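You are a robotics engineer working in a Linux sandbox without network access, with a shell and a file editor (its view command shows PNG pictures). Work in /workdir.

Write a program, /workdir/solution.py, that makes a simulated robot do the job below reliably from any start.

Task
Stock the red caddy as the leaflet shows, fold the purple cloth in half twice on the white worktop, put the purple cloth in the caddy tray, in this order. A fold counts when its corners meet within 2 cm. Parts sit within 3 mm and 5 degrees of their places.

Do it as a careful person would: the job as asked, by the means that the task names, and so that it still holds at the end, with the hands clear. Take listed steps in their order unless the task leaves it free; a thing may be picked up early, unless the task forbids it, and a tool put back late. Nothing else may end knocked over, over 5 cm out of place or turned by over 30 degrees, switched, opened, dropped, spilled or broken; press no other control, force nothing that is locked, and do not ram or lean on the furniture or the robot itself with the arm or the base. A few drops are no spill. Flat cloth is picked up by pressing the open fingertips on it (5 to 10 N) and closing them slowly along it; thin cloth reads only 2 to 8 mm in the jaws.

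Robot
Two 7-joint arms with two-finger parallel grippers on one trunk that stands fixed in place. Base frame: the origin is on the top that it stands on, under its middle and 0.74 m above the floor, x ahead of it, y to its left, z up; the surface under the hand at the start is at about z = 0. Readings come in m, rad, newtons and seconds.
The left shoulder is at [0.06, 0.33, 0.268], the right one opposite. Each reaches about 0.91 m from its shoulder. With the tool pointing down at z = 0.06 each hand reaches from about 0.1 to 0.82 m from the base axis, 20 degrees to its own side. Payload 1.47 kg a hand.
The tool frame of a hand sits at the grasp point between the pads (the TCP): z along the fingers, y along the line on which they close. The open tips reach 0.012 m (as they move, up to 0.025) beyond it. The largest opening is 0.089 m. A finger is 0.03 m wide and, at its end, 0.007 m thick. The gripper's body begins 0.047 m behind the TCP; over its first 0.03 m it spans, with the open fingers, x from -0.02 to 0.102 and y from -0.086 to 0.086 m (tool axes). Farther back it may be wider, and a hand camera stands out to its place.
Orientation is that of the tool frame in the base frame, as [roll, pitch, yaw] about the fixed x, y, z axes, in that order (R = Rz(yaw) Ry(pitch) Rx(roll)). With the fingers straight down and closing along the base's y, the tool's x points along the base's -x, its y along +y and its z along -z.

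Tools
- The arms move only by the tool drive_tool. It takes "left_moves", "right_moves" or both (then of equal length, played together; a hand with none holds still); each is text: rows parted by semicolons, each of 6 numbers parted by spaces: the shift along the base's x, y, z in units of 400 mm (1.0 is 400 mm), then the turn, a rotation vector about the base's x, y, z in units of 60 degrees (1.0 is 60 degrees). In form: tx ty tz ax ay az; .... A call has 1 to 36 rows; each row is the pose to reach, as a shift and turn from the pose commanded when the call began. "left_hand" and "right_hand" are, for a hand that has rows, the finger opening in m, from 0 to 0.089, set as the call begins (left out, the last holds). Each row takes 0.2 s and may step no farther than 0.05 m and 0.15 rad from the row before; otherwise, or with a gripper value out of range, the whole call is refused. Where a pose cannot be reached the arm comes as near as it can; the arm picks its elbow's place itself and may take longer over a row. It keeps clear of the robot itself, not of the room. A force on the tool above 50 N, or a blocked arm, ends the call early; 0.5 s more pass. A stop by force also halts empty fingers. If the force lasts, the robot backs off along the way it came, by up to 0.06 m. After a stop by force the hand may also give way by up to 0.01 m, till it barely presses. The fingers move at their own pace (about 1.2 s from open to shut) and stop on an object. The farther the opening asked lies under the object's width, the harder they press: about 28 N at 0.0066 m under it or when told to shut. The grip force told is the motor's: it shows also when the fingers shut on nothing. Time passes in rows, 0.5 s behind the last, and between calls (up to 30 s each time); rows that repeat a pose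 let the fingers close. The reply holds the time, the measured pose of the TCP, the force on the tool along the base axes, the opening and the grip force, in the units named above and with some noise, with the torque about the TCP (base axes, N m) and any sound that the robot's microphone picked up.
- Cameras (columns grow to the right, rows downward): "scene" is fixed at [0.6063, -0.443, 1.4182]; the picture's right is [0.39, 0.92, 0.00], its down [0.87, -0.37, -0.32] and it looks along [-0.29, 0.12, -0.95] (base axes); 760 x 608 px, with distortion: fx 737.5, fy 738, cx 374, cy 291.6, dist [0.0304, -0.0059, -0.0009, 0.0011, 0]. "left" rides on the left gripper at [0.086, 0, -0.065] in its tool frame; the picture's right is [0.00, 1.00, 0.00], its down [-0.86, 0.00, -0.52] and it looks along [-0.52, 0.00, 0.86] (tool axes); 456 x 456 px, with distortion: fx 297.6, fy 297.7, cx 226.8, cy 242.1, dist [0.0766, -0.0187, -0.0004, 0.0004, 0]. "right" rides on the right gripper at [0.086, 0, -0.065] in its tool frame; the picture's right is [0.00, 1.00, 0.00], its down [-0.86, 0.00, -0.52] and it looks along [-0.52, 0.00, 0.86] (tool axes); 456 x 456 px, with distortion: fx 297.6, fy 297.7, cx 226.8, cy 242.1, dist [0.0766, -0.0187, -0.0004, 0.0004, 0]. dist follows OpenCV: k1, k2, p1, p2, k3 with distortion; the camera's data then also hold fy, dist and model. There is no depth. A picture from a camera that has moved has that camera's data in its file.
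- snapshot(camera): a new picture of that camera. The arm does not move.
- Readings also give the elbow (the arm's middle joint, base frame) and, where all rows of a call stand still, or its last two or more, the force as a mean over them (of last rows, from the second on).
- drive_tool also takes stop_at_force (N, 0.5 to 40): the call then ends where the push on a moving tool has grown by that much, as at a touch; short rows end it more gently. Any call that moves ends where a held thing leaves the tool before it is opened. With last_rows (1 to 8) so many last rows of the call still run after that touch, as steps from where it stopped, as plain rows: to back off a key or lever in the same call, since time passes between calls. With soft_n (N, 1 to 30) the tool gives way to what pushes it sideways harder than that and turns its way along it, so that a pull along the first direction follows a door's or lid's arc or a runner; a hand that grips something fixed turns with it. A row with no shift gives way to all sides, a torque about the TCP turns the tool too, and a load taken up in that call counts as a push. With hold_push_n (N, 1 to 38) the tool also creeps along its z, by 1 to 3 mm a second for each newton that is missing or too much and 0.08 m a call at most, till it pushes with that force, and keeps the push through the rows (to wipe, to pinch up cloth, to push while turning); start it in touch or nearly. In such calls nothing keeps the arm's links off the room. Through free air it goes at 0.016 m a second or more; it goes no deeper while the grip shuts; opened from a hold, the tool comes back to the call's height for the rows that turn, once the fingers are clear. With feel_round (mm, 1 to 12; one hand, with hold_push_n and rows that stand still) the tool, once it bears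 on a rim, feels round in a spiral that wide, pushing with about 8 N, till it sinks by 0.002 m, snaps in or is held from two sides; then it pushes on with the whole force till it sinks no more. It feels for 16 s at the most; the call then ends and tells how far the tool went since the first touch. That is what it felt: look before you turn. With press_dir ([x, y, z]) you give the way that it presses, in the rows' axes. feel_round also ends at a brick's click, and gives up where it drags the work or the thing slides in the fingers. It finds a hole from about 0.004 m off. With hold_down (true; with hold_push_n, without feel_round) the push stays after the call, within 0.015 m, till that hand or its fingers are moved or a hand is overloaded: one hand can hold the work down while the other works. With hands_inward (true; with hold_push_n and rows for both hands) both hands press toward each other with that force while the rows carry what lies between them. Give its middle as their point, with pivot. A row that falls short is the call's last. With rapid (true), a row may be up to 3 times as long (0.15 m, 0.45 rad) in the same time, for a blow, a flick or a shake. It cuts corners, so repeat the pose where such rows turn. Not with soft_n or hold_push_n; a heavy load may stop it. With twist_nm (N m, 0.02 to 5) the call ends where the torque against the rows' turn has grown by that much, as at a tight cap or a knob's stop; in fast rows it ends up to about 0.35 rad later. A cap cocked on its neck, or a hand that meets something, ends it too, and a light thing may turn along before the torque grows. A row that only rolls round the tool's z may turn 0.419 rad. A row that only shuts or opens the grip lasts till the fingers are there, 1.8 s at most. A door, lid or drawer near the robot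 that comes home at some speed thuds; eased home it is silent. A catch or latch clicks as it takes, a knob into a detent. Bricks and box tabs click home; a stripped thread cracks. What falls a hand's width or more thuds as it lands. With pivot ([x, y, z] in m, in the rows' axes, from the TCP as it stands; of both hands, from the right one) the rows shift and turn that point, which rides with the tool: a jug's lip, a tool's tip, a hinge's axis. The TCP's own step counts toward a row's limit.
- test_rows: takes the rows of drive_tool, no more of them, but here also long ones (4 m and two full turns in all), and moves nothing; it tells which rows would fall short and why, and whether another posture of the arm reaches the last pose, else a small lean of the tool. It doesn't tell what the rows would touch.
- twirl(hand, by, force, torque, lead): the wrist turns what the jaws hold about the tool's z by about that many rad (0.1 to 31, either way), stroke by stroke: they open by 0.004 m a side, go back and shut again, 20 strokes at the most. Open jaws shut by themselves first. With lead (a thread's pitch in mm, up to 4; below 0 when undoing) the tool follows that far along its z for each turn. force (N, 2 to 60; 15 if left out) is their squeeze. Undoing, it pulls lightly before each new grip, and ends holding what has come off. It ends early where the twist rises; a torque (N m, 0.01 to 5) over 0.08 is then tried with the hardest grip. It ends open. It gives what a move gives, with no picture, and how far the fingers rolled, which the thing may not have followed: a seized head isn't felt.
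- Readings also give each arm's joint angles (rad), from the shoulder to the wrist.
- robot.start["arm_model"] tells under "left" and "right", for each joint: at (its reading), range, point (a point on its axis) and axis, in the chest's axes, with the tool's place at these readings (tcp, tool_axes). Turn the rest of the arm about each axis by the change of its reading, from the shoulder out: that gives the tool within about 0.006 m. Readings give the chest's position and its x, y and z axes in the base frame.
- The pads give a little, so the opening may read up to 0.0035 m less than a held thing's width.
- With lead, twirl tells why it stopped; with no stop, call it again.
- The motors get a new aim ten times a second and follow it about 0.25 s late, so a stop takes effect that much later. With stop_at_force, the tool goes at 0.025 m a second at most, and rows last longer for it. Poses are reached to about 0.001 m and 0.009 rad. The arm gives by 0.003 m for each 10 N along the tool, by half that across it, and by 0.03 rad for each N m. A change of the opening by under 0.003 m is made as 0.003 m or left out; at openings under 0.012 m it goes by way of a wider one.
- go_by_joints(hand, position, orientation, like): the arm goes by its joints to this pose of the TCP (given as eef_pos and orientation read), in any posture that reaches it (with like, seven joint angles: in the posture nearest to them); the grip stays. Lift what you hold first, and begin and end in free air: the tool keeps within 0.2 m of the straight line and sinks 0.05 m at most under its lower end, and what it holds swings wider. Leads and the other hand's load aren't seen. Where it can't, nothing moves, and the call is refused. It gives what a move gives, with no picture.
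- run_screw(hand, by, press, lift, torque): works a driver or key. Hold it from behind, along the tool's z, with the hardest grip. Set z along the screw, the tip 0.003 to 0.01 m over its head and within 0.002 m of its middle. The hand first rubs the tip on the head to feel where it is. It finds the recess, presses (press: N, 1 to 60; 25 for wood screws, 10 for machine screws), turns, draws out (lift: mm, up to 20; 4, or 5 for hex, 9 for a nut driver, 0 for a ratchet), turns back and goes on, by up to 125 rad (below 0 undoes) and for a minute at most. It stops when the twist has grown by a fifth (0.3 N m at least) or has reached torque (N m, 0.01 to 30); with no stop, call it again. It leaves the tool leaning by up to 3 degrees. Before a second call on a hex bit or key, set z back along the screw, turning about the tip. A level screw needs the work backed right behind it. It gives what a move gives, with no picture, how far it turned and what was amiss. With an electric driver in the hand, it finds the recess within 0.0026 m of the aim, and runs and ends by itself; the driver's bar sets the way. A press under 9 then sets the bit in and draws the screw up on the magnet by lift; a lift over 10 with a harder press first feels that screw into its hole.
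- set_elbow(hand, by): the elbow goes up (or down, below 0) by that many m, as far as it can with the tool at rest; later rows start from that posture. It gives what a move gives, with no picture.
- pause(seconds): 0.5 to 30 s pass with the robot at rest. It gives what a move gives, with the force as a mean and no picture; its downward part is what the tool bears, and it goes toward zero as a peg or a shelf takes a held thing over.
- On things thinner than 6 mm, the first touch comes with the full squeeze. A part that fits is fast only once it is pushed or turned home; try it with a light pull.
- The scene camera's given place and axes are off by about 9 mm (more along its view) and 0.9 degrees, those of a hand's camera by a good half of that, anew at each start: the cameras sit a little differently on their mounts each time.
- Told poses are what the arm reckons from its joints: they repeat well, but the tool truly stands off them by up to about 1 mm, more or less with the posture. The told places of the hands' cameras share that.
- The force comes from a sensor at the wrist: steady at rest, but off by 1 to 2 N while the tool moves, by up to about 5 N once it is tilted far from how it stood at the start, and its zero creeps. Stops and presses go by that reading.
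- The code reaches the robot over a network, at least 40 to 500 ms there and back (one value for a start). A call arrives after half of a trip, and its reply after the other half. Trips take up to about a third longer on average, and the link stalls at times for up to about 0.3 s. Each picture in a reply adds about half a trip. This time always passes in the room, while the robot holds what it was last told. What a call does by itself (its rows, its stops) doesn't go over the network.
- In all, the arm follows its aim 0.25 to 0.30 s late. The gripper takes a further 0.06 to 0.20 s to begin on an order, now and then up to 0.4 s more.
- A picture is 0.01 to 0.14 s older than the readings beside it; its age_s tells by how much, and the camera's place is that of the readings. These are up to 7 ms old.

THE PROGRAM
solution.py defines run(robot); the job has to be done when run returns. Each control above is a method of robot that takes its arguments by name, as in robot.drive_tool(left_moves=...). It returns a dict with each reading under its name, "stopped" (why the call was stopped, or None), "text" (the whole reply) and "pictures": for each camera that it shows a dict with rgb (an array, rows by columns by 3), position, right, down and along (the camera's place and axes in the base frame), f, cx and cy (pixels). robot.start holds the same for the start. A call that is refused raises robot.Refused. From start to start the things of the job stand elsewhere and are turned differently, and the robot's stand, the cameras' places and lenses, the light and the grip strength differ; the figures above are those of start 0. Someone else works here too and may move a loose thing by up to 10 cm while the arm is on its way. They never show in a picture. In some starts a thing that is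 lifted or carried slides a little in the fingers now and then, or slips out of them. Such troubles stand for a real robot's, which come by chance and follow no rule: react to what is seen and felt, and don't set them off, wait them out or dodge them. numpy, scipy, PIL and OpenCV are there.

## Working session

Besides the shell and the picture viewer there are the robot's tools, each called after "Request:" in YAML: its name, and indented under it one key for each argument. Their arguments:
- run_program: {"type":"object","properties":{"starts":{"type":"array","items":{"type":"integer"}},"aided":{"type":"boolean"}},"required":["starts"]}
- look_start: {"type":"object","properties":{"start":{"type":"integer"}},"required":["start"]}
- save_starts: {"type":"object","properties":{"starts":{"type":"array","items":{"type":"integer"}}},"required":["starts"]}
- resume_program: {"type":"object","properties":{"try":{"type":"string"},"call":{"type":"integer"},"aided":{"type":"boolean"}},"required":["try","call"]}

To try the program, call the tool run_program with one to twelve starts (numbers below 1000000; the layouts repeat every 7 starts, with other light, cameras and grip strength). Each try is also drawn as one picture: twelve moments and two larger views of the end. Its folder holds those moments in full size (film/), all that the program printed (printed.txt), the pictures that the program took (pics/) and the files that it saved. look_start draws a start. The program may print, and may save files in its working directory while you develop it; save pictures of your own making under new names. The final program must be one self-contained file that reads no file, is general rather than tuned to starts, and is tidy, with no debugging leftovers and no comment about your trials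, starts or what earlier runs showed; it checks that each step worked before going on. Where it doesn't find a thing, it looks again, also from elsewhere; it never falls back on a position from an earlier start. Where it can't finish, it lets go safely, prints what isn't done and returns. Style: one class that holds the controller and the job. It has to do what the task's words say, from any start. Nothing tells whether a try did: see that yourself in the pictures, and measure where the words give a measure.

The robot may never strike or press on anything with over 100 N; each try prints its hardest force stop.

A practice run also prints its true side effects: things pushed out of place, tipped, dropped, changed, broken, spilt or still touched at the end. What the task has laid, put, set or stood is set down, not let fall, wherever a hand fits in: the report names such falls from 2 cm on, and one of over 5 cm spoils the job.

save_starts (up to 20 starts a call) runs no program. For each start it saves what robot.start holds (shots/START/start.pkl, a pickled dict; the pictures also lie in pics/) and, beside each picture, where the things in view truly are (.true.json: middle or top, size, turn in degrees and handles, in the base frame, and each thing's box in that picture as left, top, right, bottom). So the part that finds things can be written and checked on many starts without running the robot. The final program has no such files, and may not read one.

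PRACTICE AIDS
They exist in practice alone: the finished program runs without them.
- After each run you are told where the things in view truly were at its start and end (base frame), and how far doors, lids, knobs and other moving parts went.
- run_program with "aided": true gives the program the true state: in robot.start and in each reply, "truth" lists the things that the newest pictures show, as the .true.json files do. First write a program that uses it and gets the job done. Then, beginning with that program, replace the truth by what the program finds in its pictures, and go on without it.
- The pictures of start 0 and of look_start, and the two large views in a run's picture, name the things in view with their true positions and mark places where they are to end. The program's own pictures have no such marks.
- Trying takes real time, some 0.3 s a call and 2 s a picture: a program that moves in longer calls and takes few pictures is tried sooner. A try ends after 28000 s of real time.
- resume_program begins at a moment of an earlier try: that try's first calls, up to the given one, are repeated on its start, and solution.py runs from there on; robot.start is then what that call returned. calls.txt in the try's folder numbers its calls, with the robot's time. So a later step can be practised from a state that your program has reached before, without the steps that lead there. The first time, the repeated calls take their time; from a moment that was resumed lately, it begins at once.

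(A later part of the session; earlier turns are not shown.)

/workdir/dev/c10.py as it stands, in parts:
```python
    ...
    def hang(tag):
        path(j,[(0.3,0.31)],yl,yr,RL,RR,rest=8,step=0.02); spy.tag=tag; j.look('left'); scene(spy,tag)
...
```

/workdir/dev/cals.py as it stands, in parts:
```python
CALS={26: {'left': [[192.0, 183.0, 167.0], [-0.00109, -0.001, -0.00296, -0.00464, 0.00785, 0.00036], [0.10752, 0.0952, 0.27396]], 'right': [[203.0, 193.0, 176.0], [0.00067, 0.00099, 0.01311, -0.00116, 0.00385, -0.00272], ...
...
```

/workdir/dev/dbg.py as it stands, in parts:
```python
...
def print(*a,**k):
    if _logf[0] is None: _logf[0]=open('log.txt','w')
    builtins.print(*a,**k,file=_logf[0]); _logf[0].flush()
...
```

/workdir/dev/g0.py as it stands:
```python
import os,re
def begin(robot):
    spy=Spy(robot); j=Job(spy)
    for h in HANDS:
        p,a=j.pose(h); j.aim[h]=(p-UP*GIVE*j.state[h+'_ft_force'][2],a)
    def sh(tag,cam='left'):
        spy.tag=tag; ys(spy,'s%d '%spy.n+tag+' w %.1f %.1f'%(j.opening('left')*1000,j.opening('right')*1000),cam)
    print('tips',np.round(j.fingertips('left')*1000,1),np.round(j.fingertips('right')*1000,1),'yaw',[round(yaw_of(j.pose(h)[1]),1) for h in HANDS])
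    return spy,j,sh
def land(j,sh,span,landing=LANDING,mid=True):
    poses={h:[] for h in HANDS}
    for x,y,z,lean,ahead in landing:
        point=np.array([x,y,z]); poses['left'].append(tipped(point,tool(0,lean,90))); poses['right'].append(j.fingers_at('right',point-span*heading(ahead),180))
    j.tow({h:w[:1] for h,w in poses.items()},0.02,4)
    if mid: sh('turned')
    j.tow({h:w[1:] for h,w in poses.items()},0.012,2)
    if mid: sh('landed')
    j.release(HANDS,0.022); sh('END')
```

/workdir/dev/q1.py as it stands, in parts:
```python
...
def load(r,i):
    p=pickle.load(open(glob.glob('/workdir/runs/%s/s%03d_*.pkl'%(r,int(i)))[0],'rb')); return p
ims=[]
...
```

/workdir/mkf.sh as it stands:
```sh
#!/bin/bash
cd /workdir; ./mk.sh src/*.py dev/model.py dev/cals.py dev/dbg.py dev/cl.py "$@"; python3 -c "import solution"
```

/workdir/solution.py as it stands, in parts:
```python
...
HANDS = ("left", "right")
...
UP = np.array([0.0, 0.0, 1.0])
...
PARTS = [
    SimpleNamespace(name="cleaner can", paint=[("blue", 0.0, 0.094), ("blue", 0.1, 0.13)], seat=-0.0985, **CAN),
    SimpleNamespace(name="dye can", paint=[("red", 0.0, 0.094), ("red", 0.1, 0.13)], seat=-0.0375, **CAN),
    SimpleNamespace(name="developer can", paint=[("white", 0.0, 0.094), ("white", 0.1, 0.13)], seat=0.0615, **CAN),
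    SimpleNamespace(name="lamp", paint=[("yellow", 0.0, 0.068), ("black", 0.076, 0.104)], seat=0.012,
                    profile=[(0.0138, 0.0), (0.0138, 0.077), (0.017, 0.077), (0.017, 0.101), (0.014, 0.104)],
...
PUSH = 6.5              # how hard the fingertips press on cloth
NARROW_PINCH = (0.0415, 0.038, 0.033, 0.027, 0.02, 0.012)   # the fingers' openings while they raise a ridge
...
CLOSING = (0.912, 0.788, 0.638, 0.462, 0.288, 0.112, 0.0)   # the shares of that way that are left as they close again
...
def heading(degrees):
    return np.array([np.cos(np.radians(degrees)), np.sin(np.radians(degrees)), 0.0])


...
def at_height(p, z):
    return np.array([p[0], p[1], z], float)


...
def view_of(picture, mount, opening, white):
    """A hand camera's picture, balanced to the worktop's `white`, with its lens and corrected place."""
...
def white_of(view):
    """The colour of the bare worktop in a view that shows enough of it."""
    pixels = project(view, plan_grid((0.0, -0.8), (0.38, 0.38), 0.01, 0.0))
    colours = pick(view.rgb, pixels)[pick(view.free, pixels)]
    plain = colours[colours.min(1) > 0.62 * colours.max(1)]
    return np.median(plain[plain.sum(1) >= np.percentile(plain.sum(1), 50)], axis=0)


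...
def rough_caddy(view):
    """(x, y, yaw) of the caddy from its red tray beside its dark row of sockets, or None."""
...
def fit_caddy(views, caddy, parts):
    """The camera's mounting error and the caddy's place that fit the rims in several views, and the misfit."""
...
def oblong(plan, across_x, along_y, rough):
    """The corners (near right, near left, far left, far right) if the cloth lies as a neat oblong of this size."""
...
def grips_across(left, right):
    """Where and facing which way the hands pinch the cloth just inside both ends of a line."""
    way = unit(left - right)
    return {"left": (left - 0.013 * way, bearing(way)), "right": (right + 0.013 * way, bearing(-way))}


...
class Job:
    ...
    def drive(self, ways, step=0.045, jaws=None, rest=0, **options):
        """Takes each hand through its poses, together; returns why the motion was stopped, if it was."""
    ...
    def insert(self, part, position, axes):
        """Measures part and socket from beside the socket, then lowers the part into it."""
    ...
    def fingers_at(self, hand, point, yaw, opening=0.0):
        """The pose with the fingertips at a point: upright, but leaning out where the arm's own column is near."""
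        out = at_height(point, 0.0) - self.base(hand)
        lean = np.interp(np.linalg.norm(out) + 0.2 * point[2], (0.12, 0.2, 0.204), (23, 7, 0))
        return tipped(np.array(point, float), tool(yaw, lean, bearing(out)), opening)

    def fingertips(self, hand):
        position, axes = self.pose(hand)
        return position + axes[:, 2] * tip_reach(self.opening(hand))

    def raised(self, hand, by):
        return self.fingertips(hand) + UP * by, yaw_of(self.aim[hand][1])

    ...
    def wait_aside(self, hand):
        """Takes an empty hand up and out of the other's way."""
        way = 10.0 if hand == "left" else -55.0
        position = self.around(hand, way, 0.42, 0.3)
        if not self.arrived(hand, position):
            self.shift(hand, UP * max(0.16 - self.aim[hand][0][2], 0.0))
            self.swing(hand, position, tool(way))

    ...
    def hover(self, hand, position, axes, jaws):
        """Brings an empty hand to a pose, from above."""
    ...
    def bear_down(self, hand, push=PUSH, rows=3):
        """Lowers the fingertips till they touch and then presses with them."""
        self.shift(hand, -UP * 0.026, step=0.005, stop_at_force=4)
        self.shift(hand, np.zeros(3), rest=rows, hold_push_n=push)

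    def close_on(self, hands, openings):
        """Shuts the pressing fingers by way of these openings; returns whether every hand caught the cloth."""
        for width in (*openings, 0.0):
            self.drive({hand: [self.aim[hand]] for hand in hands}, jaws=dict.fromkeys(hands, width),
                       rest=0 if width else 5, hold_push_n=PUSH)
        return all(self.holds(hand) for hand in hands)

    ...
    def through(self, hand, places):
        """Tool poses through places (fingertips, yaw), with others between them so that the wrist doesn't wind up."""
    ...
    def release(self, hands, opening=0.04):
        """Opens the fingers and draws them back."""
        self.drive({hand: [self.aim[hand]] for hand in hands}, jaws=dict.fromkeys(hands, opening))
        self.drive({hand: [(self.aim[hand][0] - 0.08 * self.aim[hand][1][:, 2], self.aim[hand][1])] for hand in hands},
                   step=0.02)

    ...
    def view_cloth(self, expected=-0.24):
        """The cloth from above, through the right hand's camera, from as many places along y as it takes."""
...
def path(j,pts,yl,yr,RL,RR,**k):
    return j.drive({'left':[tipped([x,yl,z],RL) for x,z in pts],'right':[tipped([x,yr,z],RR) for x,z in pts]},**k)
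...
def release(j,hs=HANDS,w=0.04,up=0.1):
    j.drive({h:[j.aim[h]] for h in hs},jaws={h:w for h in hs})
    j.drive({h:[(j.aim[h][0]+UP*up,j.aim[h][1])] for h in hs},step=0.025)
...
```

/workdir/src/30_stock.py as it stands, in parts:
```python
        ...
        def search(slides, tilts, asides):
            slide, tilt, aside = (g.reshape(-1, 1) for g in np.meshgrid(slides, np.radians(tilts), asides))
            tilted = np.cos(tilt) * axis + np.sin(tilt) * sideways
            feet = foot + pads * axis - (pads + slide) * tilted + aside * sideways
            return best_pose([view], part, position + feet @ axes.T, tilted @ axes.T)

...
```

View /workdir/v/a.png

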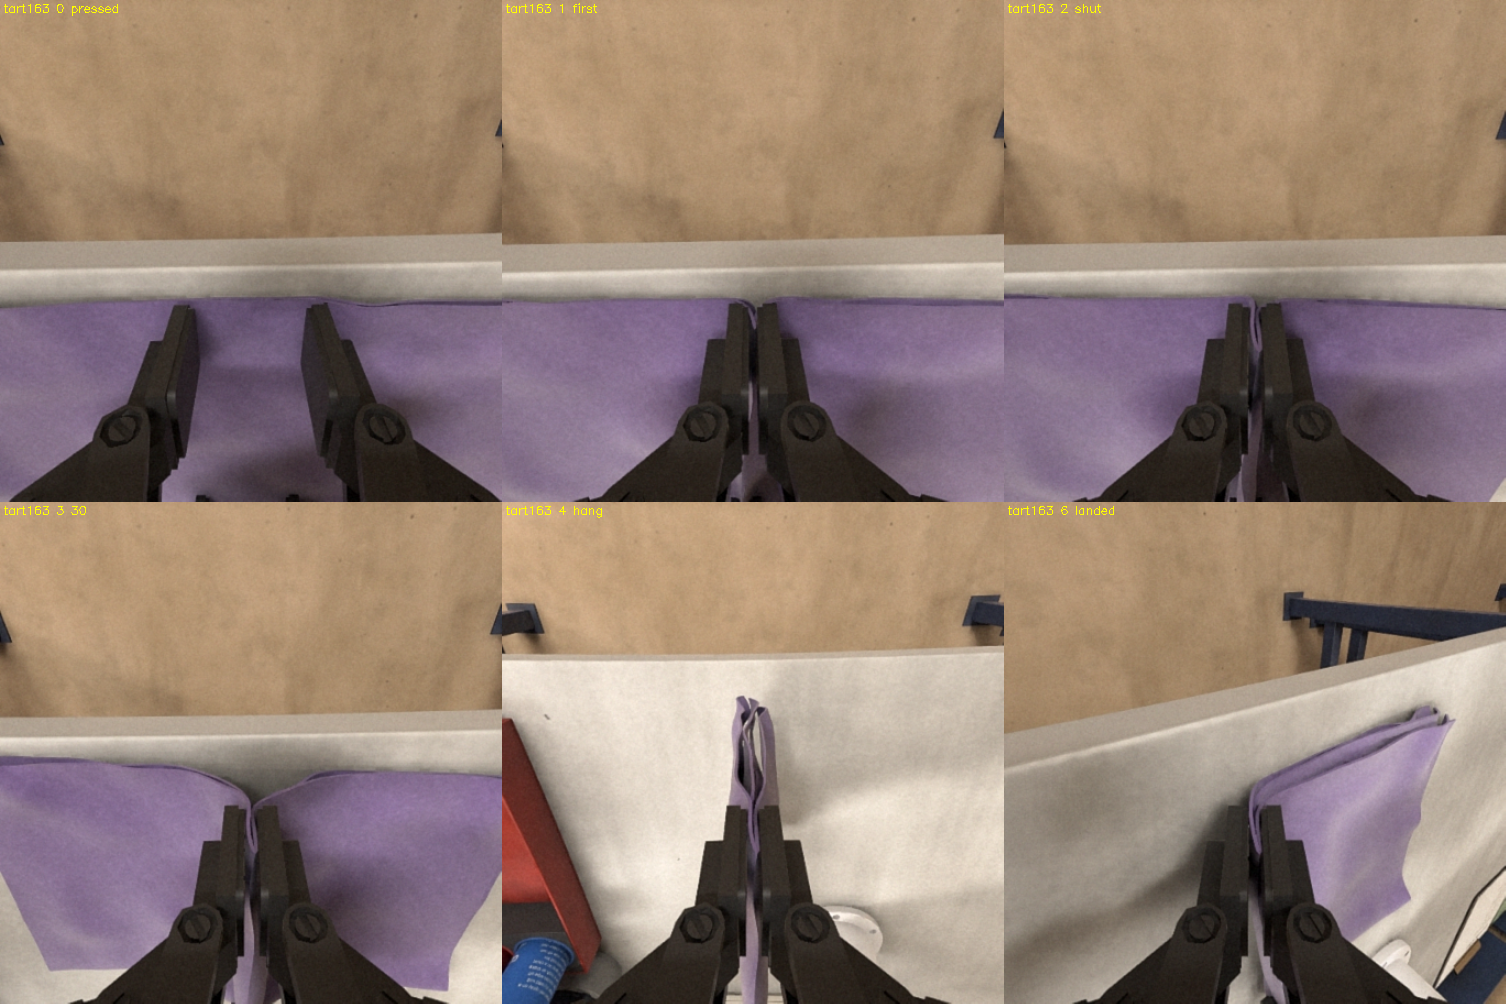

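```bash
cd /workdir && python3 - <<'EOF'
import glob,re
for d in sorted(glob.glob('runs/08[5-9]_*')+glob.glob('runs/09[0-5]_*')):
    try: t=open(d+'/log.txt').read()
    except: continue
    k=re.search(r'KIND (.*)',t); L=[re.sub(r'\s+',' ',l) for l in t.split('\n') if l.startswith('F2')]
    h=[l for l in L if ' hang' in l]; e=[l for l in L if 'F2 end' in l]
    if not h: continue
    m=re.search(r'hang(.*?) y \[.*z \[(.*?)\]',h[-1]); 
    print(d[5:8]+'_'+d[14:],re.sub(r"[{}' ]","",k.group(1))[:58] if k else '',m.group(1),'z',m.group(2),'| END',re.search(r'max (\d+)',e[-1]).group(1) if e else '')
EOF
```

```text
089_135 w:0.049,dy:0.0025  w 9.5 7.6 z  1 4 36 21 | END 79
089_136 w:0.052,dy:0.0,lat:0.05  w 9.2 6.8 z  1 6 27 37 | END 57
089_137 w:0.06,dy:-0.003,lat:0.05  w 3.9 5.1 z 20 38 39 38 | END 30
089_138 w:0.07,dy:-0.002  w 9.5 3.6 z  1 5 33 45 | END 113
089_139 w:0.076,dy:-0.002,rw:0.06  w 10.0 4.1 z  1 7 34 49 | END 100
089_140 w:0.076,dy:0.0,lat:-0.05  w 4.8 5.9 z 33 49 51 53 | END 24
089_141 w:0.085,dy:0.0  w 5.0 9.2 z 32 49 48 49 | END 29
089_142 w:0.085,dy:-0.003,rw:0.06  w 4.9 4.2 z 46 49 50 50 | END 11
089_144 w:0.045,dy:0.001,inset:0.005  w 3.6 4.5 z  1 28 28 24 | END 45
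090_146 w:0.089,dy:-0.001,rw:0.06  w 5.2 4.1 z 32 51 53 49 | END 31
090_147 w:0.089,dy:-0.0025,rw:0.06  w 4.8 3.7 z 32 50 51 56 | END 28
090_148 w:0.089,dy:-0.004,rw:0.06  w 4.7 4.0 z 46 51 52 53 | END 14
090_149 w:0.089,dy:-0.0055,rw:0.06  w 4.4 3.6 z 46 37 37 65 | END 42
090_150 w:0.089,dy:-0.007,rw:0.06  w 4.0 3.6 z 48 40 39 68 | END 38
090_151 w:0.085,dy:-0.003,rw:0.06  w 4.9 3.8 z 33 53 51 52 | END 26
090_152 w:0.085,dy:-0.0045,rw:0.06  w 4.8 3.7 z 33 51 50 51 | END 27
090_153 w:0.085,dy:-0.0015,rw:0.06  w 4.7 3.5 z 32 51 51 56 | END 31
090_154 w:0.089,dy:-0.003,rw:0.068  w 4.8 4.1 z 45 50 49 57 | END 18
090_155 w:0.089,dy:-0.003,rw:0.052  w 6.5 3.4 z 32 51 51 52 | END 27
090_157 w:0.089,dy:-0.003,rw:0.076,rdy:-0.002  w 5.3 6.5 z 47 51 53 59 | END 14
093_1005   w 3.5 3.9 z 19 23 34 35 | END 24
093_1012 last:p  w 10.9 3.8 z  1 9 29 41 | END 
093_1019 mode:p,w:0.046  w 3.5 3.5 z 25 30 45 40 | END 29
093_1026 ss:(13,78,142)  w 4.1 3.7 z 18 21 35 26 | END 48
093_1033 ss:(13,78,142),mode:p,w:0.046 1 w 2.3 2.7 z 24 21 21 26 | END 
093_1040 ss:(13,45,77,110,142),w:0.034  w 3.6 4.3 z 19 23 36 35 | END 27
093_1047 dy:0.003  w 2.9 1.6 z  5 32 39 17 | END 44
093_1054 dy:-0.005 1 w 2.6 2.3 z 24 22 23 26 | END 
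093_1061 kind:arch,lift:0.06,mode:p,w:0.046,dy:-0.003  w 11.2 3.7 z 40 56 57 55 | END 25
093_1068 kind:arch,lift:0.08,mode:p,w:0.046,dy:-0.004  w 4.8 3.6 z 50 54 52 66 | END 
093_1075 kind:arch,lift:0.09,w:0.06,z:0.012,dy:-0.004  w 6.5 3.6 z 69 75 74 82 | END 25
093_1082 mode:p,w:0.046,dy:0.003 1 w 2.7 2.7 z 23 22 22 23 | END 
094_1089   w 4.0 3.6 z 18 24 25 24 | END 14
094_1096 w:0.046  w 10.9 4.1 z  1 4 20 35 | END 103
094_1103 s:0.75  w 2.7 3.6 z  1 4 22 22 | END 96
094_1110 s:0.75,w:0.046  w 4.3 4.0 z 20 23 25 37 | END 17
094_1117 w:0.052  w 3.5 9.2 z 20 24 37 37 | END 35
094_1124 s:0.3  w 5.2 3.6 z 17 21 23 22 | END 11
094_1131 pre:0.008,s:0.0  w 4.8 3.6 z 18 21 21 20 | END 13
094_1138 pre:0.008  w 5.2 3.6 z 18 22 21 20 | END 16
094_1145 dy:-0.002  w 4.8 4.0 z 20 25 24 29 | END 15
094_1152 kind:scoop,tilt:6,w:0.04,s:0.25  w 2.0 4.0 z  2 50 53 73 | END 95
094_1159 kind:scoop,tilt:12,w:0.036,s:0.25  w 1.7 4.1 z 17 20 34 29 | END 35
094_1166 kind:scoop,tilt:8,w:0.05,s:0.25  w 2.0 2.4 z  1 7 29 51 | END 122
095_1173   w 5.1 3.5 z 18 22 22 22 | END 10
095_1180 w2:0.036  w 3.7 10.0 z 18 24 26 24 | END 23
095_1187 w2:0.044  w 4.3 3.5 z 18 23 27 24 | END 18
095_1194 w2:0.048  w 3.9 3.9 z 32 37 37 38 | END 15
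095_1208 s2:0.3  w 2.9 3.3 z  1 3 23 24 | END 84
095_1215 w:0.038  w 2.5 3.9 z 14 21 27 24 | END 32
095_1222 w:0.036,s:0.0,w2:0.042  w 2.8 3.7 z  1 1 21 23 | END 74
095_1229 s:0.0  w 3.6 3.6 z 19 23 27 26 | END 18
095_1236 w:0.038,s:0.0,w2:0.036  w 2.8 9.6 z  2 6 20 20 | END 122
095_1243 w:0.038,s:0.0,w2:0.044  w 10.2 3.5 z  1 1 22 34 | END 89
```

```bash
cd /workdir && for d in runs/095_* runs/096_*; do echo "$(basename $d | cut -c10-) $(grep KIND $d/log.txt | cut -c6- | tr -d "{}' ") $(grep '^F2 strip' $d/log.txt | cut -c10-60 | sed 's/  */ /g') $(grep "^F2.*first" $d/log.txt | cut -c8-55 | sed 's/  */ /g')"; done; head -3 dev/p9.py dev/p10.py 2>/dev/null | cut -c1-400; grep -n "P=dict" dev/f9.py dev/f10.py | cut -c1-260; for d in runs/094_*; do echo "$(basename $d | cut -c10-) $(grep KIND $d/log.txt | cut -c6- | tr -d "{}' ") $(grep '^F2 strip' $d/log.txt | cut -c10-60 | sed 's/  */ /g') $(grep "^F2.*shut" $d/log.txt | cut -c8-55 | sed 's/  */ /g')"; done
```

```text
1173  y [-392. -81. -76. -388.] x [394 399 401 395] see first w 4.7 3.9 y [-392 -106 -101 -388] x [393 4
1180 w2:0.036 y [-395. -82. -79. -390.] x [393 396 397 392] see first w 2.2 3.7 y [-390 -107 -104 -378] x [395 4
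1187 w2:0.044 y [-397. -83. -79. -390.] x [391 394 394 395] see first w 5.1 3.5 y [-393 -108 -104 -386] x [392 4
1194 w2:0.048 y [-395. -84. -78. -389.] x [394 395 396 397] see first w 2.7 3.5 y [-392 -109 -103 -386] x [395 4
1201 hands2:[left] y [-395. -84. -81. -390.] x [392 399 399 395] see first w 2.8 3.5 y [-392 -109 -106 -387] x [391 4
1208 s2:0.3 y [-394. -83. -78. -387.] x [394 397 398 396] see first w 2.9 2.9 y [-392 -107 -103 -385] x [387 4
1215 w:0.038 y [-394. -81. -79. -391.] x [393 395 398 394] see first w 2.8 3.6 y [-391 -105 -103 -387] x [393 4
1222 w:0.036,s:0.0,w2:0.042 y [-396. -85. -80. -391.] x [392 394 399 395] see first w 3.2 3.7 y [-385 -100 -95 -379] x [392 4
1229 s:0.0 y [-393. -79. -78. -390.] x [393 392 396 394] see first w 2.8 3.2 y [-381 -96 -94 -378] x [395 3
1236 w:0.038,s:0.0,w2:0.036 y [-395. -85. -80. -392.] x [392 399 401 393] see first w 2.8 3.6 y [-386 -100 -95 -381] x [392 4
1243 w:0.038,s:0.0,w2:0.044 y [-395. -82. -78. -390.] x [392 395 396 394] see first w 2.9 4.8 y [-384 -97 -94 -378] x [394 4
1250 w:0.034,s:0.0,w2:0.04,dy:-0.001  
1257 w2:0.052 y [-394. -83. -79. -391.] x [393 399 402 394] see first w 4.3 3.6 y [-390 -106 -102 -387] x [394 4
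1264 w2:0.056 y [-393. -80. -76. -388.] x [393 395 398 395] see first w 5.3 3.6 y [-390 -104 -100 -384] x [393 4
1271 w2:0.06 y [-395. -84. -80. -389.] x [391 396 398 395] see first w 3.1 2.8 y [-392 -110 -106 -386] x [390 3
1278 w2:0.064 y [-396. -84. -77. -389.] x [392 397 400 395] see first w 2.4 4.4 y [-392 -106 -101 -385] x [393 4
1285 w2:0.07 y [-395. -83. -80. -391.] x [393 398 400 393] see 
1292 w2:0.056,dy2:-0.002 y [-396. -86. -82. -390.] x [391 399 400 394] see first w 2.7 3.6 y [-395 -111 -107 -389] x [389 4
1299 w2:0.06,dy2:-0.002 y [-393. -83. -80. -388.] x [393 400 403 395] see first w 4.8 4.5 y [-391 -106 -103 -387] x [392 4
1306 w2:0.064,dy2:-0.002 y [-396. -84. -80. -388.] x [391 397 400 395] see first w 6.3 3.6 y [-392 -106 -102 -384] x [392 4
1313 w2:0.052,dy2:-0.002 y [-394. -85. -80. -390.] x [394 400 404 396] see 
1320 w2:0.056,s:0.0 y [-393. -79. -76. -390.] x [393 391 394 394] see first w 4.8 3.6 y [-383 -97 -94 -381] x [392 3
1327 w2:0.06,w:0.036,s:0.0 y [-394. -79. -75. -388.] x [393 390 391 395] see first w 3.8 3.5 y [-381 -97 -93 -376] x [394 3
1334 w2:0.056,quick:1 y [-396. -83. -77. -390.] x [393 395 396 395] see first w 3.2 3.5 y [-391 -106 -102 -385] x [394 4
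==> dev/p9.py <==
BASE=1089
KINDS=[dict(),dict(w=0.046),dict(s=0.75),dict(s=0.75,w=0.046),dict(w=0.052),dict(s=0.3),dict(pre=0.008,s=0.0),dict(pre=0.008),dict(dy=-0.002),
dict(kind='scoop',tilt=6,w=0.04,s=0.25),dict(kind='scoop',tilt=12,w=0.036,s=0.25),dict(kind='scoop',tilt=8,w=0.05,s=0.25)]

==> dev/p10.py <==
BASE=1173
KINDS=[dict(),dict(w2=0.036),dict(w2=0.044),dict(w2=0.048),dict(hands2=['left']),dict(s2=0.3),dict(w=0.038),dict(w=0.036,s=0.0,w2=0.042),
dict(s=0.0),dict(w=0.038,s=0.0,w2=0.036),dict(w=0.038,s=0.0,w2=0.044),dict(w=0.034,s=0.0,w2=0.04,dy=-0.001)]
dev/f9.py:8:    n=int(re.search(r'start(\d+)',os.getcwd()).group(1)); P=dict(kind='side',s=0.5,w=0.0415,dy=0.0,pre=0.0,push=PUSH); P.update(KINDS[(n-BASE)//7])
dev/f10.py:8:    n=int(re.search(r'start(\d+)',os.getcwd()).group(1)); P=dict(kind='side',s=0.3,w=0.0415,dy=0.0,pre=0.0,push=PUSH,w2=0.04,s2=0.0,hands2=HANDS); P.update(KINDS[(n-BASE)//7])
1089  y [-393. -82. -78. -388.] x [394 395 398 396] see shut w 4.0 3.6 y [-394 -112 -109 -389] x [394 40
1096 w:0.046 y [-393. -79. -76. -388.] x [392 392 396 393] see shut w 10.9 4.4 y [-393 -112 -109 -388] x [392 3
1103 s:0.75 y [-396. -84. -79. -391.] x [392 398 399 395] see shut w 3.2 3.6 y [-404 -121 -117 -398] x [391 40
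1110 s:0.75,w:0.046 y [-393. -82. -78. -387.] x [393 397 399 396] see shut w 4.3 4.3 y [-402 -124 -120 -394] x [388 40
1117 w:0.052 y [-395. -84. -81. -391.] x [393 397 400 395] see shut w 8.4 9.7 y [-395 -126 -123 -391] x [396 40
1124 s:0.3 y [-394. -79. -74. -389.] x [394 389 392 396] see shut w 5.2 3.6 y [-391 -105 -99 -387] x [393 39
1131 pre:0.008,s:0.0 y [-394. -81. -78. -391.] x [393 394 396 395] see shut w 4.8 3.6 y [-392 -105 -102 -388] x [393 40
1138 pre:0.008 y [-395. -84. -80. -391.] x [391 398 398 394] see shut w 5.2 3.6 y [-405 -121 -117 -401] x [390 40
1145 dy:-0.002 y [-393. -83. -78. -390.] x [394 399 401 395] see shut w 7.2 4.0 y [-395 -113 -108 -392] x [394 40
1152 kind:scoop,tilt:6,w:0.04,s:0.25 y [-391. -79. -76. -387.] x [377 370 371 376] see shut w 2.0 4.0 y [-372 -85 -81 -367] x [384 35
1159 kind:scoop,tilt:12,w:0.036,s:0.25 y [-393. -82. -78. -388.] x [374 375 376 376] see shut w 1.9 4.1 y [-390 -85 -81 -385] x [360 36
1166 kind:scoop,tilt:8,w:0.05,s:0.25 y [-392. -82. -75. -389.] x [375 380 381 377] see shut w 2.0 2.4 y [-389 -89 -83 -380] x [361 36
```

```bash
cd /workdir && for d in runs/095_* runs/096_*; do python3 - $d <<'EOF'
import sys,re
t=open(sys.argv[1]+'/log.txt').read(); L=[l for l in t.split('\n') if l.startswith('F2')]
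def g(tag,key='y'):
    l=[l for l in L if ' '+tag in l]
    return re.sub(r'\s+',' ',re.search(key+r' \[(.*?)\]',l[0]).group(1)).replace('.','') if l else '-'
def w(tag):
    l=[l for l in L if ' '+tag in l]; return re.search(r'w (\S+ \S+)',l[0]).group(1) if l else '-'
if len(L)>2: print(sys.argv[1][-4:],re.sub(r"[{}' ]","",re.search('KIND (.*)',t).group(1)),'| strip',g('strip'),'| 1st',w('first'),'| open',g('open'),'| shut',w('shut'),g('shut'),'| z',g('hang','z'))
EOF
done
```

```text
1173  | strip -392 -81 -76 -388 | 1st 4.7 3.9 | open -398 -94 -89 -393 | shut 5.1 3.5 -392 -107 -102 -388 | z 18 22 22 22
1180 w2:0.036 | strip -395 -82 -79 -390 | 1st 2.2 3.7 | open -392 -94 -90 -383 | shut 3.7 10.0 -390 -108 -105 -385 | z 18 24 26 24
1187 w2:0.044 | strip -397 -83 -79 -390 | 1st 5.1 3.5 | open -397 -96 -92 -391 | shut 4.7 3.5 -395 -112 -108 -388 | z 18 23 27 24
1194 w2:0.048 | strip -395 -84 -78 -389 | 1st 2.7 3.5 | open -396 -96 -91 -390 | shut 3.9 3.9 -380 -119 -115 -375 | z 32 37 37 38
1201 hands2:[left] | strip -395 -84 -81 -390 | 1st 2.8 3.5 | open -392 -98 -94 -387 | shut - - | z -
1208 s2:0.3 | strip -394 -83 -78 -387 | 1st 2.9 2.9 | open -395 -96 -92 -388 | shut 2.9 3.3 -398 -117 -114 -391 | z  1 3 23 24
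1215 w:0.038 | strip -394 -81 -79 -391 | 1st 2.8 3.6 | open -395 -93 -92 -391 | shut 2.8 3.9 -389 -107 -105 -385 | z 14 21 27 24
1222 w:0.036,s:0.0,w2:0.042 | strip -396 -85 -80 -391 | 1st 3.2 3.7 | open -388 -89 -83 -382 | shut 3.7 3.7 -385 -103 -97 -379 | z  1 1 21 23
1229 s:0.0 | strip -393 -79 -78 -390 | 1st 2.8 3.2 | open -383 -84 -82 -381 | shut 4.0 3.6 -381 -98 -95 -378 | z 19 23 27 26
1236 w:0.038,s:0.0,w2:0.036 | strip -395 -85 -80 -392 | 1st 2.8 3.6 | open -389 -88 -83 -384 | shut 2.8 9.6 -386 -101 -96 -381 | z  2 6 20 20
1243 w:0.038,s:0.0,w2:0.044 | strip -395 -82 -78 -390 | 1st 2.9 4.8 | open -389 -85 -81 -384 | shut 10.9 3.5 -378 -99 -94 -372 | z  1 1 22 34
1257 w2:0.052 | strip -394 -83 -79 -391 | 1st 4.3 3.6 | open -393 -105 -100 -391 | shut 4.7 3.6 -379 -124 -120 -377 | z 32 36 38 34
1264 w2:0.056 | strip -393 -80 -76 -388 | 1st 5.3 3.6 | open -395 -102 -97 -389 | shut 5.3 3.6 -381 -124 -119 -375 | z 30 35 35 35
1271 w2:0.06 | strip -395 -84 -80 -389 | 1st 3.1 2.8 | open -393 -97 -93 -387 | shut 4.5 3.6 -379 -124 -120 -373 | z 33 36 39 36
1278 w2:0.064 | strip -396 -84 -77 -389 | 1st 2.4 4.4 | open -398 -94 -88 -391 | shut 5.1 4.4 -379 -122 -117 -372 | z -
1292 w2:0.056,dy2:-0.002 | strip -396 -86 -82 -390 | 1st 2.7 3.6 | open -402 -99 -94 -396 | shut 4.4 3.6 -384 -126 -122 -378 | z 31 35 35 36
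1299 w2:0.06,dy2:-0.002 | strip -393 -83 -80 -388 | 1st 4.8 4.5 | open -399 -106 -103 -395 | shut 5.1 6.4 -382 -130 -132 -378 | z 31 35 48 35
1306 w2:0.064,dy2:-0.002 | strip -396 -84 -80 -388 | 1st 6.3 3.6 | open -397 -108 -104 -389 | shut 4.0 4.0 -374 -136 -132 -365 | z 32 49 52 52
1320 w2:0.056,s:0.0 | strip -393 -79 -76 -390 | 1st 4.8 3.6 | open -391 -85 -81 -388 | shut 4.8 3.6 -371 -112 -109 -368 | z 31 36 38 33
1327 w2:0.06,w:0.036,s:0.0 | strip -394 -79 -75 -388 | 1st 3.8 3.5 | open -385 -89 -85 -379 | shut 4.5 4.8 -370 -114 -109 -365 | z 30 36 37 36
1334 w2:0.056,quick:1 | strip -396 -83 -77 -390 | 1st 3.2 3.5 | open -395 -95 -90 -389 | shut 4.5 3.5 -376 -119 -117 -366 | z 32 30 37 50
```

```bash
cd /workdir && cat > dev/recal.py <<'EOF'
import sys,glob,json,numpy as np,cv2
sys.path.insert(0,'/workdir')
from solution import *
def load(f):
    d=json.load(open(f[:-4]+'.json')); d['rgb']=cv2.imread(f)[...,::-1]; return d
def recal(run):
    out={}
    for h in HANDS:
        fs=[f for f in sorted(glob.glob(f'/workdir/runs/{run}/pics/*_{h}.png'))][1:6]
        white=np.full(3,200.0); white=white*white_of(view_of(load(fs[0]),np.zeros(6),0.089,white))
        vs=[view_of(load(f),np.zeros(6),0.089,white) for f in fs[1:]]
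        fit=fit_caddy(vs,rough_caddy(vs[0]),PARTS); out[h]=[np.round(white,1).tolist(),np.round(fit[0],5).tolist(),np.round(fit[1],5).tolist()]
    return out
if __name__=='__main__':
    for r in sys.argv[1:]: sys.stdout.write('CALS[%s]=%s\n'%(r.split('start')[1],recal(r)))
EOF
python3 dev/recal.py 097_start163 | tee -a dev/cals.py
cat >> dev/g0.py <<'EOF'
def variant(K):
    n=int(re.search(r'(\d+)_start',os.getcwd()).group(1)); P=K[n]; print('KIND',P); return P
def cal(j,n):
    for h in HANDS: j.white[h],j.mount[h],j.caddy=(np.array(x) for x in CALS[n][h])
    j.stocked=list(PARTS)
def close2(j,ws):
    for s in (*CLOSING,None):
        j.drive({h:[j.aim[h]] for h in HANDS},jaws={h:0.0 if s is None else 0.012+(ws[h]-0.012)*s for h in HANDS},rest=5 if s is None else 0,hold_push_n=PUSH)
def hang(j,sh):
    j.drive({h:j.through(h,[j.raised(h,0.166)]) for h in HANDS},step=0.018,rest=2); sh('hang')
EOF
cat > dev/g1.py <<'EOF'
def run(robot):
    t0=time.time(); P=variant({99:dict(w2=0.058,dy=-0.0015),100:dict(m=0.002),101:dict(w2=0.062,dy=-0.0015)})
    spy,j,sh=begin(robot); cal(j,163)
    j.close_on(HANDS,NARROW_PINCH[1:]); sh('first')
    if 'w2' in P:
        j.drive({h:[(j.aim[h][0]+UP*0.006+heading(90)*P['dy'],j.aim[h][1])] for h in HANDS})
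        j.drive({h:[j.aim[h]] for h in HANDS},jaws=dict.fromkeys(HANDS,P['w2'])); sh('open')
        for h in HANDS: j.bear_down(h)
        ws=dict.fromkeys(HANDS,P['w2'])
    else:
        j.release(HANDS); sh('open'); j.wait_aside('left'); pl=j.view_cloth(); sh('view','right')
        c=oblong(pl,(0.1,0.2),(0.25,0.35),0.05); print('seen',np.round(c[[3,2,0,1],1]*1000,1))
        j.wait_aside('right'); g=grips_across(c[2:].mean(0),c[:2].mean(0))
        ws={'left':np.linalg.norm(c[2]-c[3])-0.248+2*P['m'],'right':np.linalg.norm(c[0]-c[1])-0.248+2*P['m']+0.003}; print(ws)
        for h,(p,yaw) in g.items():
            j.hover(h,*j.fingers_at(h,at_height(p-heading(90)*0.002*(h=='left'),0.014),yaw,ws[h]),ws[h]); j.bear_down(h)
    sh('pressed'); print('tips',np.round(j.fingertips('left')*1000,1),np.round(j.fingertips('right')*1000,1))
    close2(j,ws); sh('shut'); hang(j,sh); print('real',time.time()-t0)
EOF
./mkf.sh dev/g0.py dev/g1.py
```

```text
CALS[163]={'left': [[222.0, 211.0, 196.0], [-0.00128, 0.00286, -0.00476, 0.00327, 0.00749, 0.00582], [0.1088, 0.09536, -0.02538]], 'right': [[221.0, 210.0, 196.0], [-0.00542, 0.00337, -0.0013, -0.00484, -0.00124, -0.00049], [0.10715, 0.09599, 0.11762]]}
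```

Request:
resume_program:
  try: "097_start163"
  call: 226
  aided: true

```text
start 163: the program ran to its end; ended at 504 s after 26 calls; force stops 0; side effects: wiping cloth is still touched; picture: runs/099_start163/film.png
truly, at the start (base frame, m): cleaner can middle [0.177, -0.435, 0.067], turned 121.0 degrees; dye can middle [0.081, -0.662, 0.067], turned 121.0 degrees; developer can middle [0.086, -0.477, 0.067], turned 155.0 degrees; pocket lamp middle [0.163, -0.543, 0.052], turned 89.0 degrees; marking crayon middle [0.228, -0.609, 0.043], turned 125.0 degrees; purple cloth middle [0.227, -0.266, 0.019], its own corners [[0.198, -0.319, 0.001], [0.143, -0.22, 0.001], [0.334, -0.243, 0.001], [0.223, -0.389, 0.002]], 28% lying open; white worktop top [0.044, -0.24, 0.0], turned 90.0 degrees; caddy tray top [0.255, 0.095, 0.004], turned 90.0 degrees; red caddy middle [0.217, 0.095, 0.021], turned 90.0 degrees; clipboard middle [-0.148, -0.73, 0.009], turned 94.0 degrees
truly, at the end (base frame, m): cleaner can middle [0.107, -0.003, 0.071], turned 159.0 degrees; dye can middle [0.108, 0.059, 0.071], turned -69.0 degrees; developer can middle [0.107, 0.156, 0.071], turned -52.0 degrees; pocket lamp middle [0.107, 0.108, 0.056], turned -124.0 degrees; marking crayon middle [0.108, 0.205, 0.047], turned 107.0 degrees; purple cloth middle [0.318, -0.235, 0.114], its own corners [[0.37, -0.243, 0.019], [0.38, -0.234, 0.036], [0.388, -0.232, 0.038], [0.383, -0.24, 0.036]], 5% lying open; white worktop top [0.044, -0.24, 0.0], turned 90.0 degrees; caddy tray top [0.255, 0.095, 0.004], turned 90.0 degrees; red caddy middle [0.217, 0.095, 0.021], turned 90.0 degrees; leaflet middle [-0.165, -0.213, 0.133], turned 87.0 degrees
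```

Request:
resume_program:
  try: "097_start163"
  call: 226
  aided: true

```text
start 163: the program crashed; ended at 512 s after 27 calls; force stops 0; side effects: wiping cloth is still touched; picture: runs/100_start163/film.png
truly, at the start (base frame, m): cleaner can middle [0.177, -0.435, 0.067], turned 121.0 degrees; dye can middle [0.081, -0.662, 0.067], turned 121.0 degrees; developer can middle [0.086, -0.477, 0.067], turned 155.0 degrees; pocket lamp middle [0.163, -0.543, 0.052], turned 89.0 degrees; marking crayon middle [0.228, -0.609, 0.043], turned 125.0 degrees; purple cloth middle [0.227, -0.266, 0.019], its own corners [[0.198, -0.319, 0.001], [0.143, -0.22, 0.001], [0.334, -0.243, 0.001], [0.223, -0.389, 0.002]], 28% lying open; white worktop top [0.044, -0.24, 0.0], turned 90.0 degrees; caddy tray top [0.255, 0.095, 0.004], turned 90.0 degrees; red caddy middle [0.217, 0.095, 0.021], turned 90.0 degrees; clipboard middle [-0.148, -0.73, 0.009], turned 94.0 degrees
truly, at the end (base frame, m): cleaner can middle [0.107, -0.003, 0.071], turned 159.0 degrees; dye can middle [0.108, 0.059, 0.071], turned -69.0 degrees; developer can middle [0.107, 0.156, 0.071], turned -52.0 degrees; pocket lamp middle [0.107, 0.108, 0.056], turned -124.0 degrees; marking crayon middle [0.108, 0.205, 0.047], turned 107.0 degrees; purple cloth middle [0.324, -0.234, 0.002], its own corners [[0.391, -0.394, 0.001], [0.403, -0.088, 0.006], [0.404, -0.085, 0.01], [0.393, -0.387, 0.002]], 50% lying open; white worktop top [0.044, -0.24, 0.0], turned 90.0 degrees; caddy tray top [0.255, 0.095, 0.004], turned 90.0 degrees; red caddy middle [0.217, 0.095, 0.021], turned 90.0 degrees; leaflet middle [-0.165, -0.213, 0.133], turned 87.0 degrees
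Traceback (most recent call last):
  File "solution.py", line 2101, in run
    j.hover(h,*j.fingers_at(h,at_height(p-heading(90)*0.002*(h=='left'),0.014),yaw,ws[h]),ws[h]); j.bear_down(h)
    ~~~~~~~^^^^^^^^^^^^^^^^^^^^^^^^^^^^^^^^^^^^^^^^^^^^^^^^^^^^^^^^^^^^^^^^^^^^^^^^^^^^^^^^^^^^^
  File "solution.py", line 1431, in hover
    raise Trouble(f"the {hand} hand can't get down to the cloth")
<run_path>.Trouble: the right hand can't get down to the cloth
```

```bash
cd /workdir; for d in $(ls -d runs/* | tail -2); do echo $d; cat $d/log.txt | sed 's/  */ /g'; done
```

```text
runs/099_start163
KIND {'w2': 0.058, 'dy': -0.0015}
tips [ 384.4 -234.3 4.6] [ 254.2 -231.1 3.1] yaw [-0.8, 179.2]
s0 first w 2.9 3.2 y [-383 -101 -97 -377] x [390 400 402 392] z [ 1 7 10 2] max 286
s1 open w 57.9 57.9 y [-385 -88 -84 -379] x [390 396 397 392] z [ 1 6 10 2] max 301
s2 pressed w 58.2 58.2 y [-389 -87 -84 -382] x [389 396 397 390] z [ 1 6 10 2] max 305
tips [ 384.9 -236.4 4.9] [ 254.3 -231.9 2.9]
s3 shut w 12.2 3.5 y [-373 -112 -108 -367] x [379 393 393 381] z [ 1 7 11 2] max 266
s4 hang w 12.2 3.5 y [-243 -234 -233 -240] x [370 381 387 383] z [19 36 38 36] max 27
real 130.33321261405945
runs/100_start163
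KIND {'m': 0.002}
tips [ 384.4 -234.3 4.6] [ 254.2 -231.1 3.1] yaw [-0.8, 179.2]
s0 first w 2.9 3.2 y [-383 -101 -97 -377] x [390 400 402 392] z [ 1 7 10 2] max 286
s1 open w 40.0 40.3 y [-395 -87 -83 -389] x [390 401 402 391] z [ 1 6 10 2] max 312
s3 view w 40.0 89.0 y [-395 -87 -83 -389] x [390 401 402 391] z [ 1 6 10 2] max 312
seen [-392.1 -80.6 -384.3 -72.7]
{'left': np.float64(0.06765384739182972), 'right': np.float64(0.07075707723830688)}
 REFUSED go_by_joints it found no way there; nothing moved
 [512.3] view drive_tool right [ 0.251 -0.2281 0.1301] w 0.0707 F [-0.2, 0.3, 0.0] q [ 0.58 -0.87 -0.11 3.01 -0.1 1. -2.52] SHORT 
 ['right hand out of reach, approached as far as the arm can: row 2 (row 2: the arm would meet the other arm; short by 0.004 m and 0.0 rad)']
```

```bash
cd /workdir && ls -t dev/*.py | head -20 | tr '\n' ' '; echo; sed -n '/def fold_second/,/j.fold_second=/p' dev/f8.py | cut -c1-260; grep -n "P=dict" dev/f8.py | cut -c1-300; for d in runs/093_start1005 runs/093_start1012 runs/093_start1040 runs/093_start1033; do echo $d; grep "^F2" $d/log.txt | sed 's/  */ /g' | cut -c1-100; done
```

```text
dev/g1.py dev/g0.py dev/cals.py dev/recal.py dev/lastp.py dev/t21.py dev/f11.py dev/p11.py dev/t20.py dev/f10.py dev/p10.py dev/f9.py dev/p9.py dev/p8.py dev/f8.py dev/x.py dev/f7.py dev/p6.py dev/f6.py dev/f4.py 
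    def fold_second(c):
        j.wait_aside('right')
        t=np.array(spy.truth['purple cloth']['own_corners']); print('F2 strip y',np.round(t[:,1]*1000,1),'x',np.round(t[:,0]*1000).astype(int),'seen',np.round(c[[3,2,0,1],1]*1000,1))
        along=unit(c[2]-c[3]); left=c[2:].mean(0)+P['dy']*along; right=c[:2].mean(0)+P['dy0']*along; way=unit(left-right); L=np.linalg.norm(left-right)
        if P['kind']=='walk':
            ws=[]
            for k,s in enumerate(P['ss']):
                end=k==len(P['ss'])-1
                p=left-0.013*way if end else right+way*s/1000
                if k:
                    j.set_jaws('left',P['w']); j.shift('left',UP*0.012)
                    j.move('left',j.fingers_at('left',at_height(p,0.018),bearing(way),P['w']),step=0.02)
                nip('left',p,bearing(way),'p' if k==0 else (P['last'] or P['mode']) if end else P['mode'],0.046 if k==0 else P['w'])
                spy.tag='s%d'%s; spy.snapshot(camera='left'); ws.append(round(j.opening('left')*1000,1))
            print('F2 walk',ws)
            nip('right',right+0.013*way,bearing(-way),P['last'] or P['mode'],P['w'])
        else:
            nip('right',right+0.013*way,bearing(-way),'p',0.046)
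            back=L-np.sqrt(L*L-P['lift']**2)
            j.carry({'right':[(at_height(right+0.013*way,P['lift']),bearing(-way))]},0.01,rest=2)
            p=left-(0.006+back)*way
            j.hover('left',*j.fingers_at('left',at_height(p,0.06),bearing(way),P['w']),P['w']); sh('arch')
            nip('left',p,bearing(way),P['mode'],P['w'])
        sh('shut')
        j.carry({h:[(at_height(j.fingertips(h),0.169),yaw_of(j.aim[h][1]))] for h in HANDS},0.018,rest=2); sh('hang'); span=j.span()
        poses={h:[] for h in HANDS}
        for x,y,z,lean,ahead in P.get('landing',LANDING):
            point=np.array([x,y,z]); poses['left'].append(tipped(point,tool(0,lean,90))); poses['right'].append(j.fingers_at('right',point-span*heading(ahead),180))
        j.tow({h:w[:1] for h,w in poses.items()},0.02,4)
        j.tow({h:w[1:] for h,w in poses.items()},0.012,2)
        j.release(HANDS,0.022); j.wait_aside('left'); j.view_cloth(); ys(spy,'F2 end','right'); raise Done
    def fs(c):
        try: fold_second(c)
        except Trouble as e: print('F2 TROUBLE',e); raise Done
    j.fold_second=fs
8:    n=int(re.search(r'start(\d+)',os.getcwd()).group(1)); P=dict(kind='walk',ss=(13,56,99,142),mode='h',last=None,w=0.04,z=0.006,dy=-0.001,dy0=0.0,lift=0.06,push=PUSH); P.update(KINDS[(n-BASE)//7])
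runs/093_start1005
F2 s24 hang1 w 2.7 2.7 y [-395 -86 -80 -391] x [343 319 320 354] z [24 23 23 26] max 316
F2 strip y [-394. -84. -78. -391.] x [394 401 403 394] seen [-392.4 -79. -386.8 -73.7]
F2 walk [4.7, 3.9, 3.5, 3.9]
F2 s30 shut w 3.9 3.9 y [-378 -100 -103 -368] x [383 391 399 389] z [1 5 6 1] max 278
F2 s31 hang w 3.5 3.9 y [-240 -229 -234 -236] x [385 380 395 394] z [19 23 34 35] max 20
F2 end y [-320 -306 -301 -305] x [379 363 386 385] z [3 1 1 4] max 24
runs/093_start1012
F2 s24 hang1 w 2.8 2.8 y [-396 -89 -82 -388] x [352 320 319 351] z [25 23 23 23] max 316
F2 strip y [-394. -82. -76. -386.] x [393 397 399 395] seen [-392.2 -74. -386.2 -74. ]
F2 walk [3.8, 3.8, 3.8, 10.9]
F2 s30 shut w 10.9 3.8 y [-373 -94 -91 -364] x [384 386 387 388] z [1 5 7 3] max 282
F2 s31 hang w 10.9 3.8 y [-237 -218 -227 -239] x [338 340 379 395] z [ 1 9 29 41] max 70
runs/093_start1040
F2 s24 hang1 w 2.4 2.4 y [-422 -113 -104 -418] x [350 327 327 350] z [24 22 22 23] max 319
F2 strip y [-393. -82. -77. -389.] x [393 398 401 396] seen [-392.9 -77.5 -389.1 -74.3]
F2 walk [4.3, 8.0, 9.9, 9.7, 3.6]
F2 s31 shut w 3.6 4.3 y [-380 -98 -103 -366] x [381 386 395 385] z [2 5 9 3] max 282
F2 s32 hang w 3.6 4.3 y [-238 -226 -229 -237] x [382 379 395 387] z [19 23 36 35] max 23
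F2 end y [-321 -318 -297 -305] x [375 369 385 383] z [7 1 1 8] max 27
runs/093_start1033
F2 s24 hang1 w 2.3 2.7 y [-409 -100 -92 -407] x [342 328 330 343] z [24 21 21 26] max 317
F2 strip y [-394. -81. -76. -391.] x [394 393 398 393] seen [-391. -75. -387.1 -75. ]
F2 walk [7.1, 10.1, 9.7]
```

```bash
cd /workdir && cat > dev/zoom.py <<'EOF'
import glob,re,pickle,cv2,numpy as np,sys
tag=sys.argv[1]; ims=[]
for d in sorted(sum([glob.glob('/workdir/runs/'+a) for a in sys.argv[2:]],[])):
    for l in open(d+'/log.txt'):
        m=re.search(r's(\d+) '+tag+r'.* w (\S+)',l)
        if m:
            p=pickle.load(open(glob.glob(d+'/s%03d_*.pkl'%int(m.group(1)))[0],'rb')); im=np.array(p['rgb'])[250:330,178:278,::-1].astype(np.float32)
            im=np.uint8(np.clip(255*(im/np.percentile(im,97))**0.6,0,255)); im=cv2.resize(im,None,fx=3,fy=3,interpolation=cv2.INTER_CUBIC)
            cv2.putText(im,d[-4:]+' '+m.group(2),(3,14),0,0.5,(0,0,255),1); ims.append((float(m.group(2)),im))
ims=[i for _,i in sorted(ims,key=lambda t:t[0])][:25]; cols=5; h,w=ims[0].shape[:2]; o=np.zeros((h*((len(ims)-1)//cols+1),w*cols,3),np.uint8)
for k,i in enumerate(ims): o[k//cols*h:k//cols*h+h,k%cols*w:k%cols*w+w]=i
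cv2.imwrite('/workdir/v/a.png',o)
EOF
python3 dev/zoom.py first '095_*' '096_start12*'
```

```text
(no output)
```

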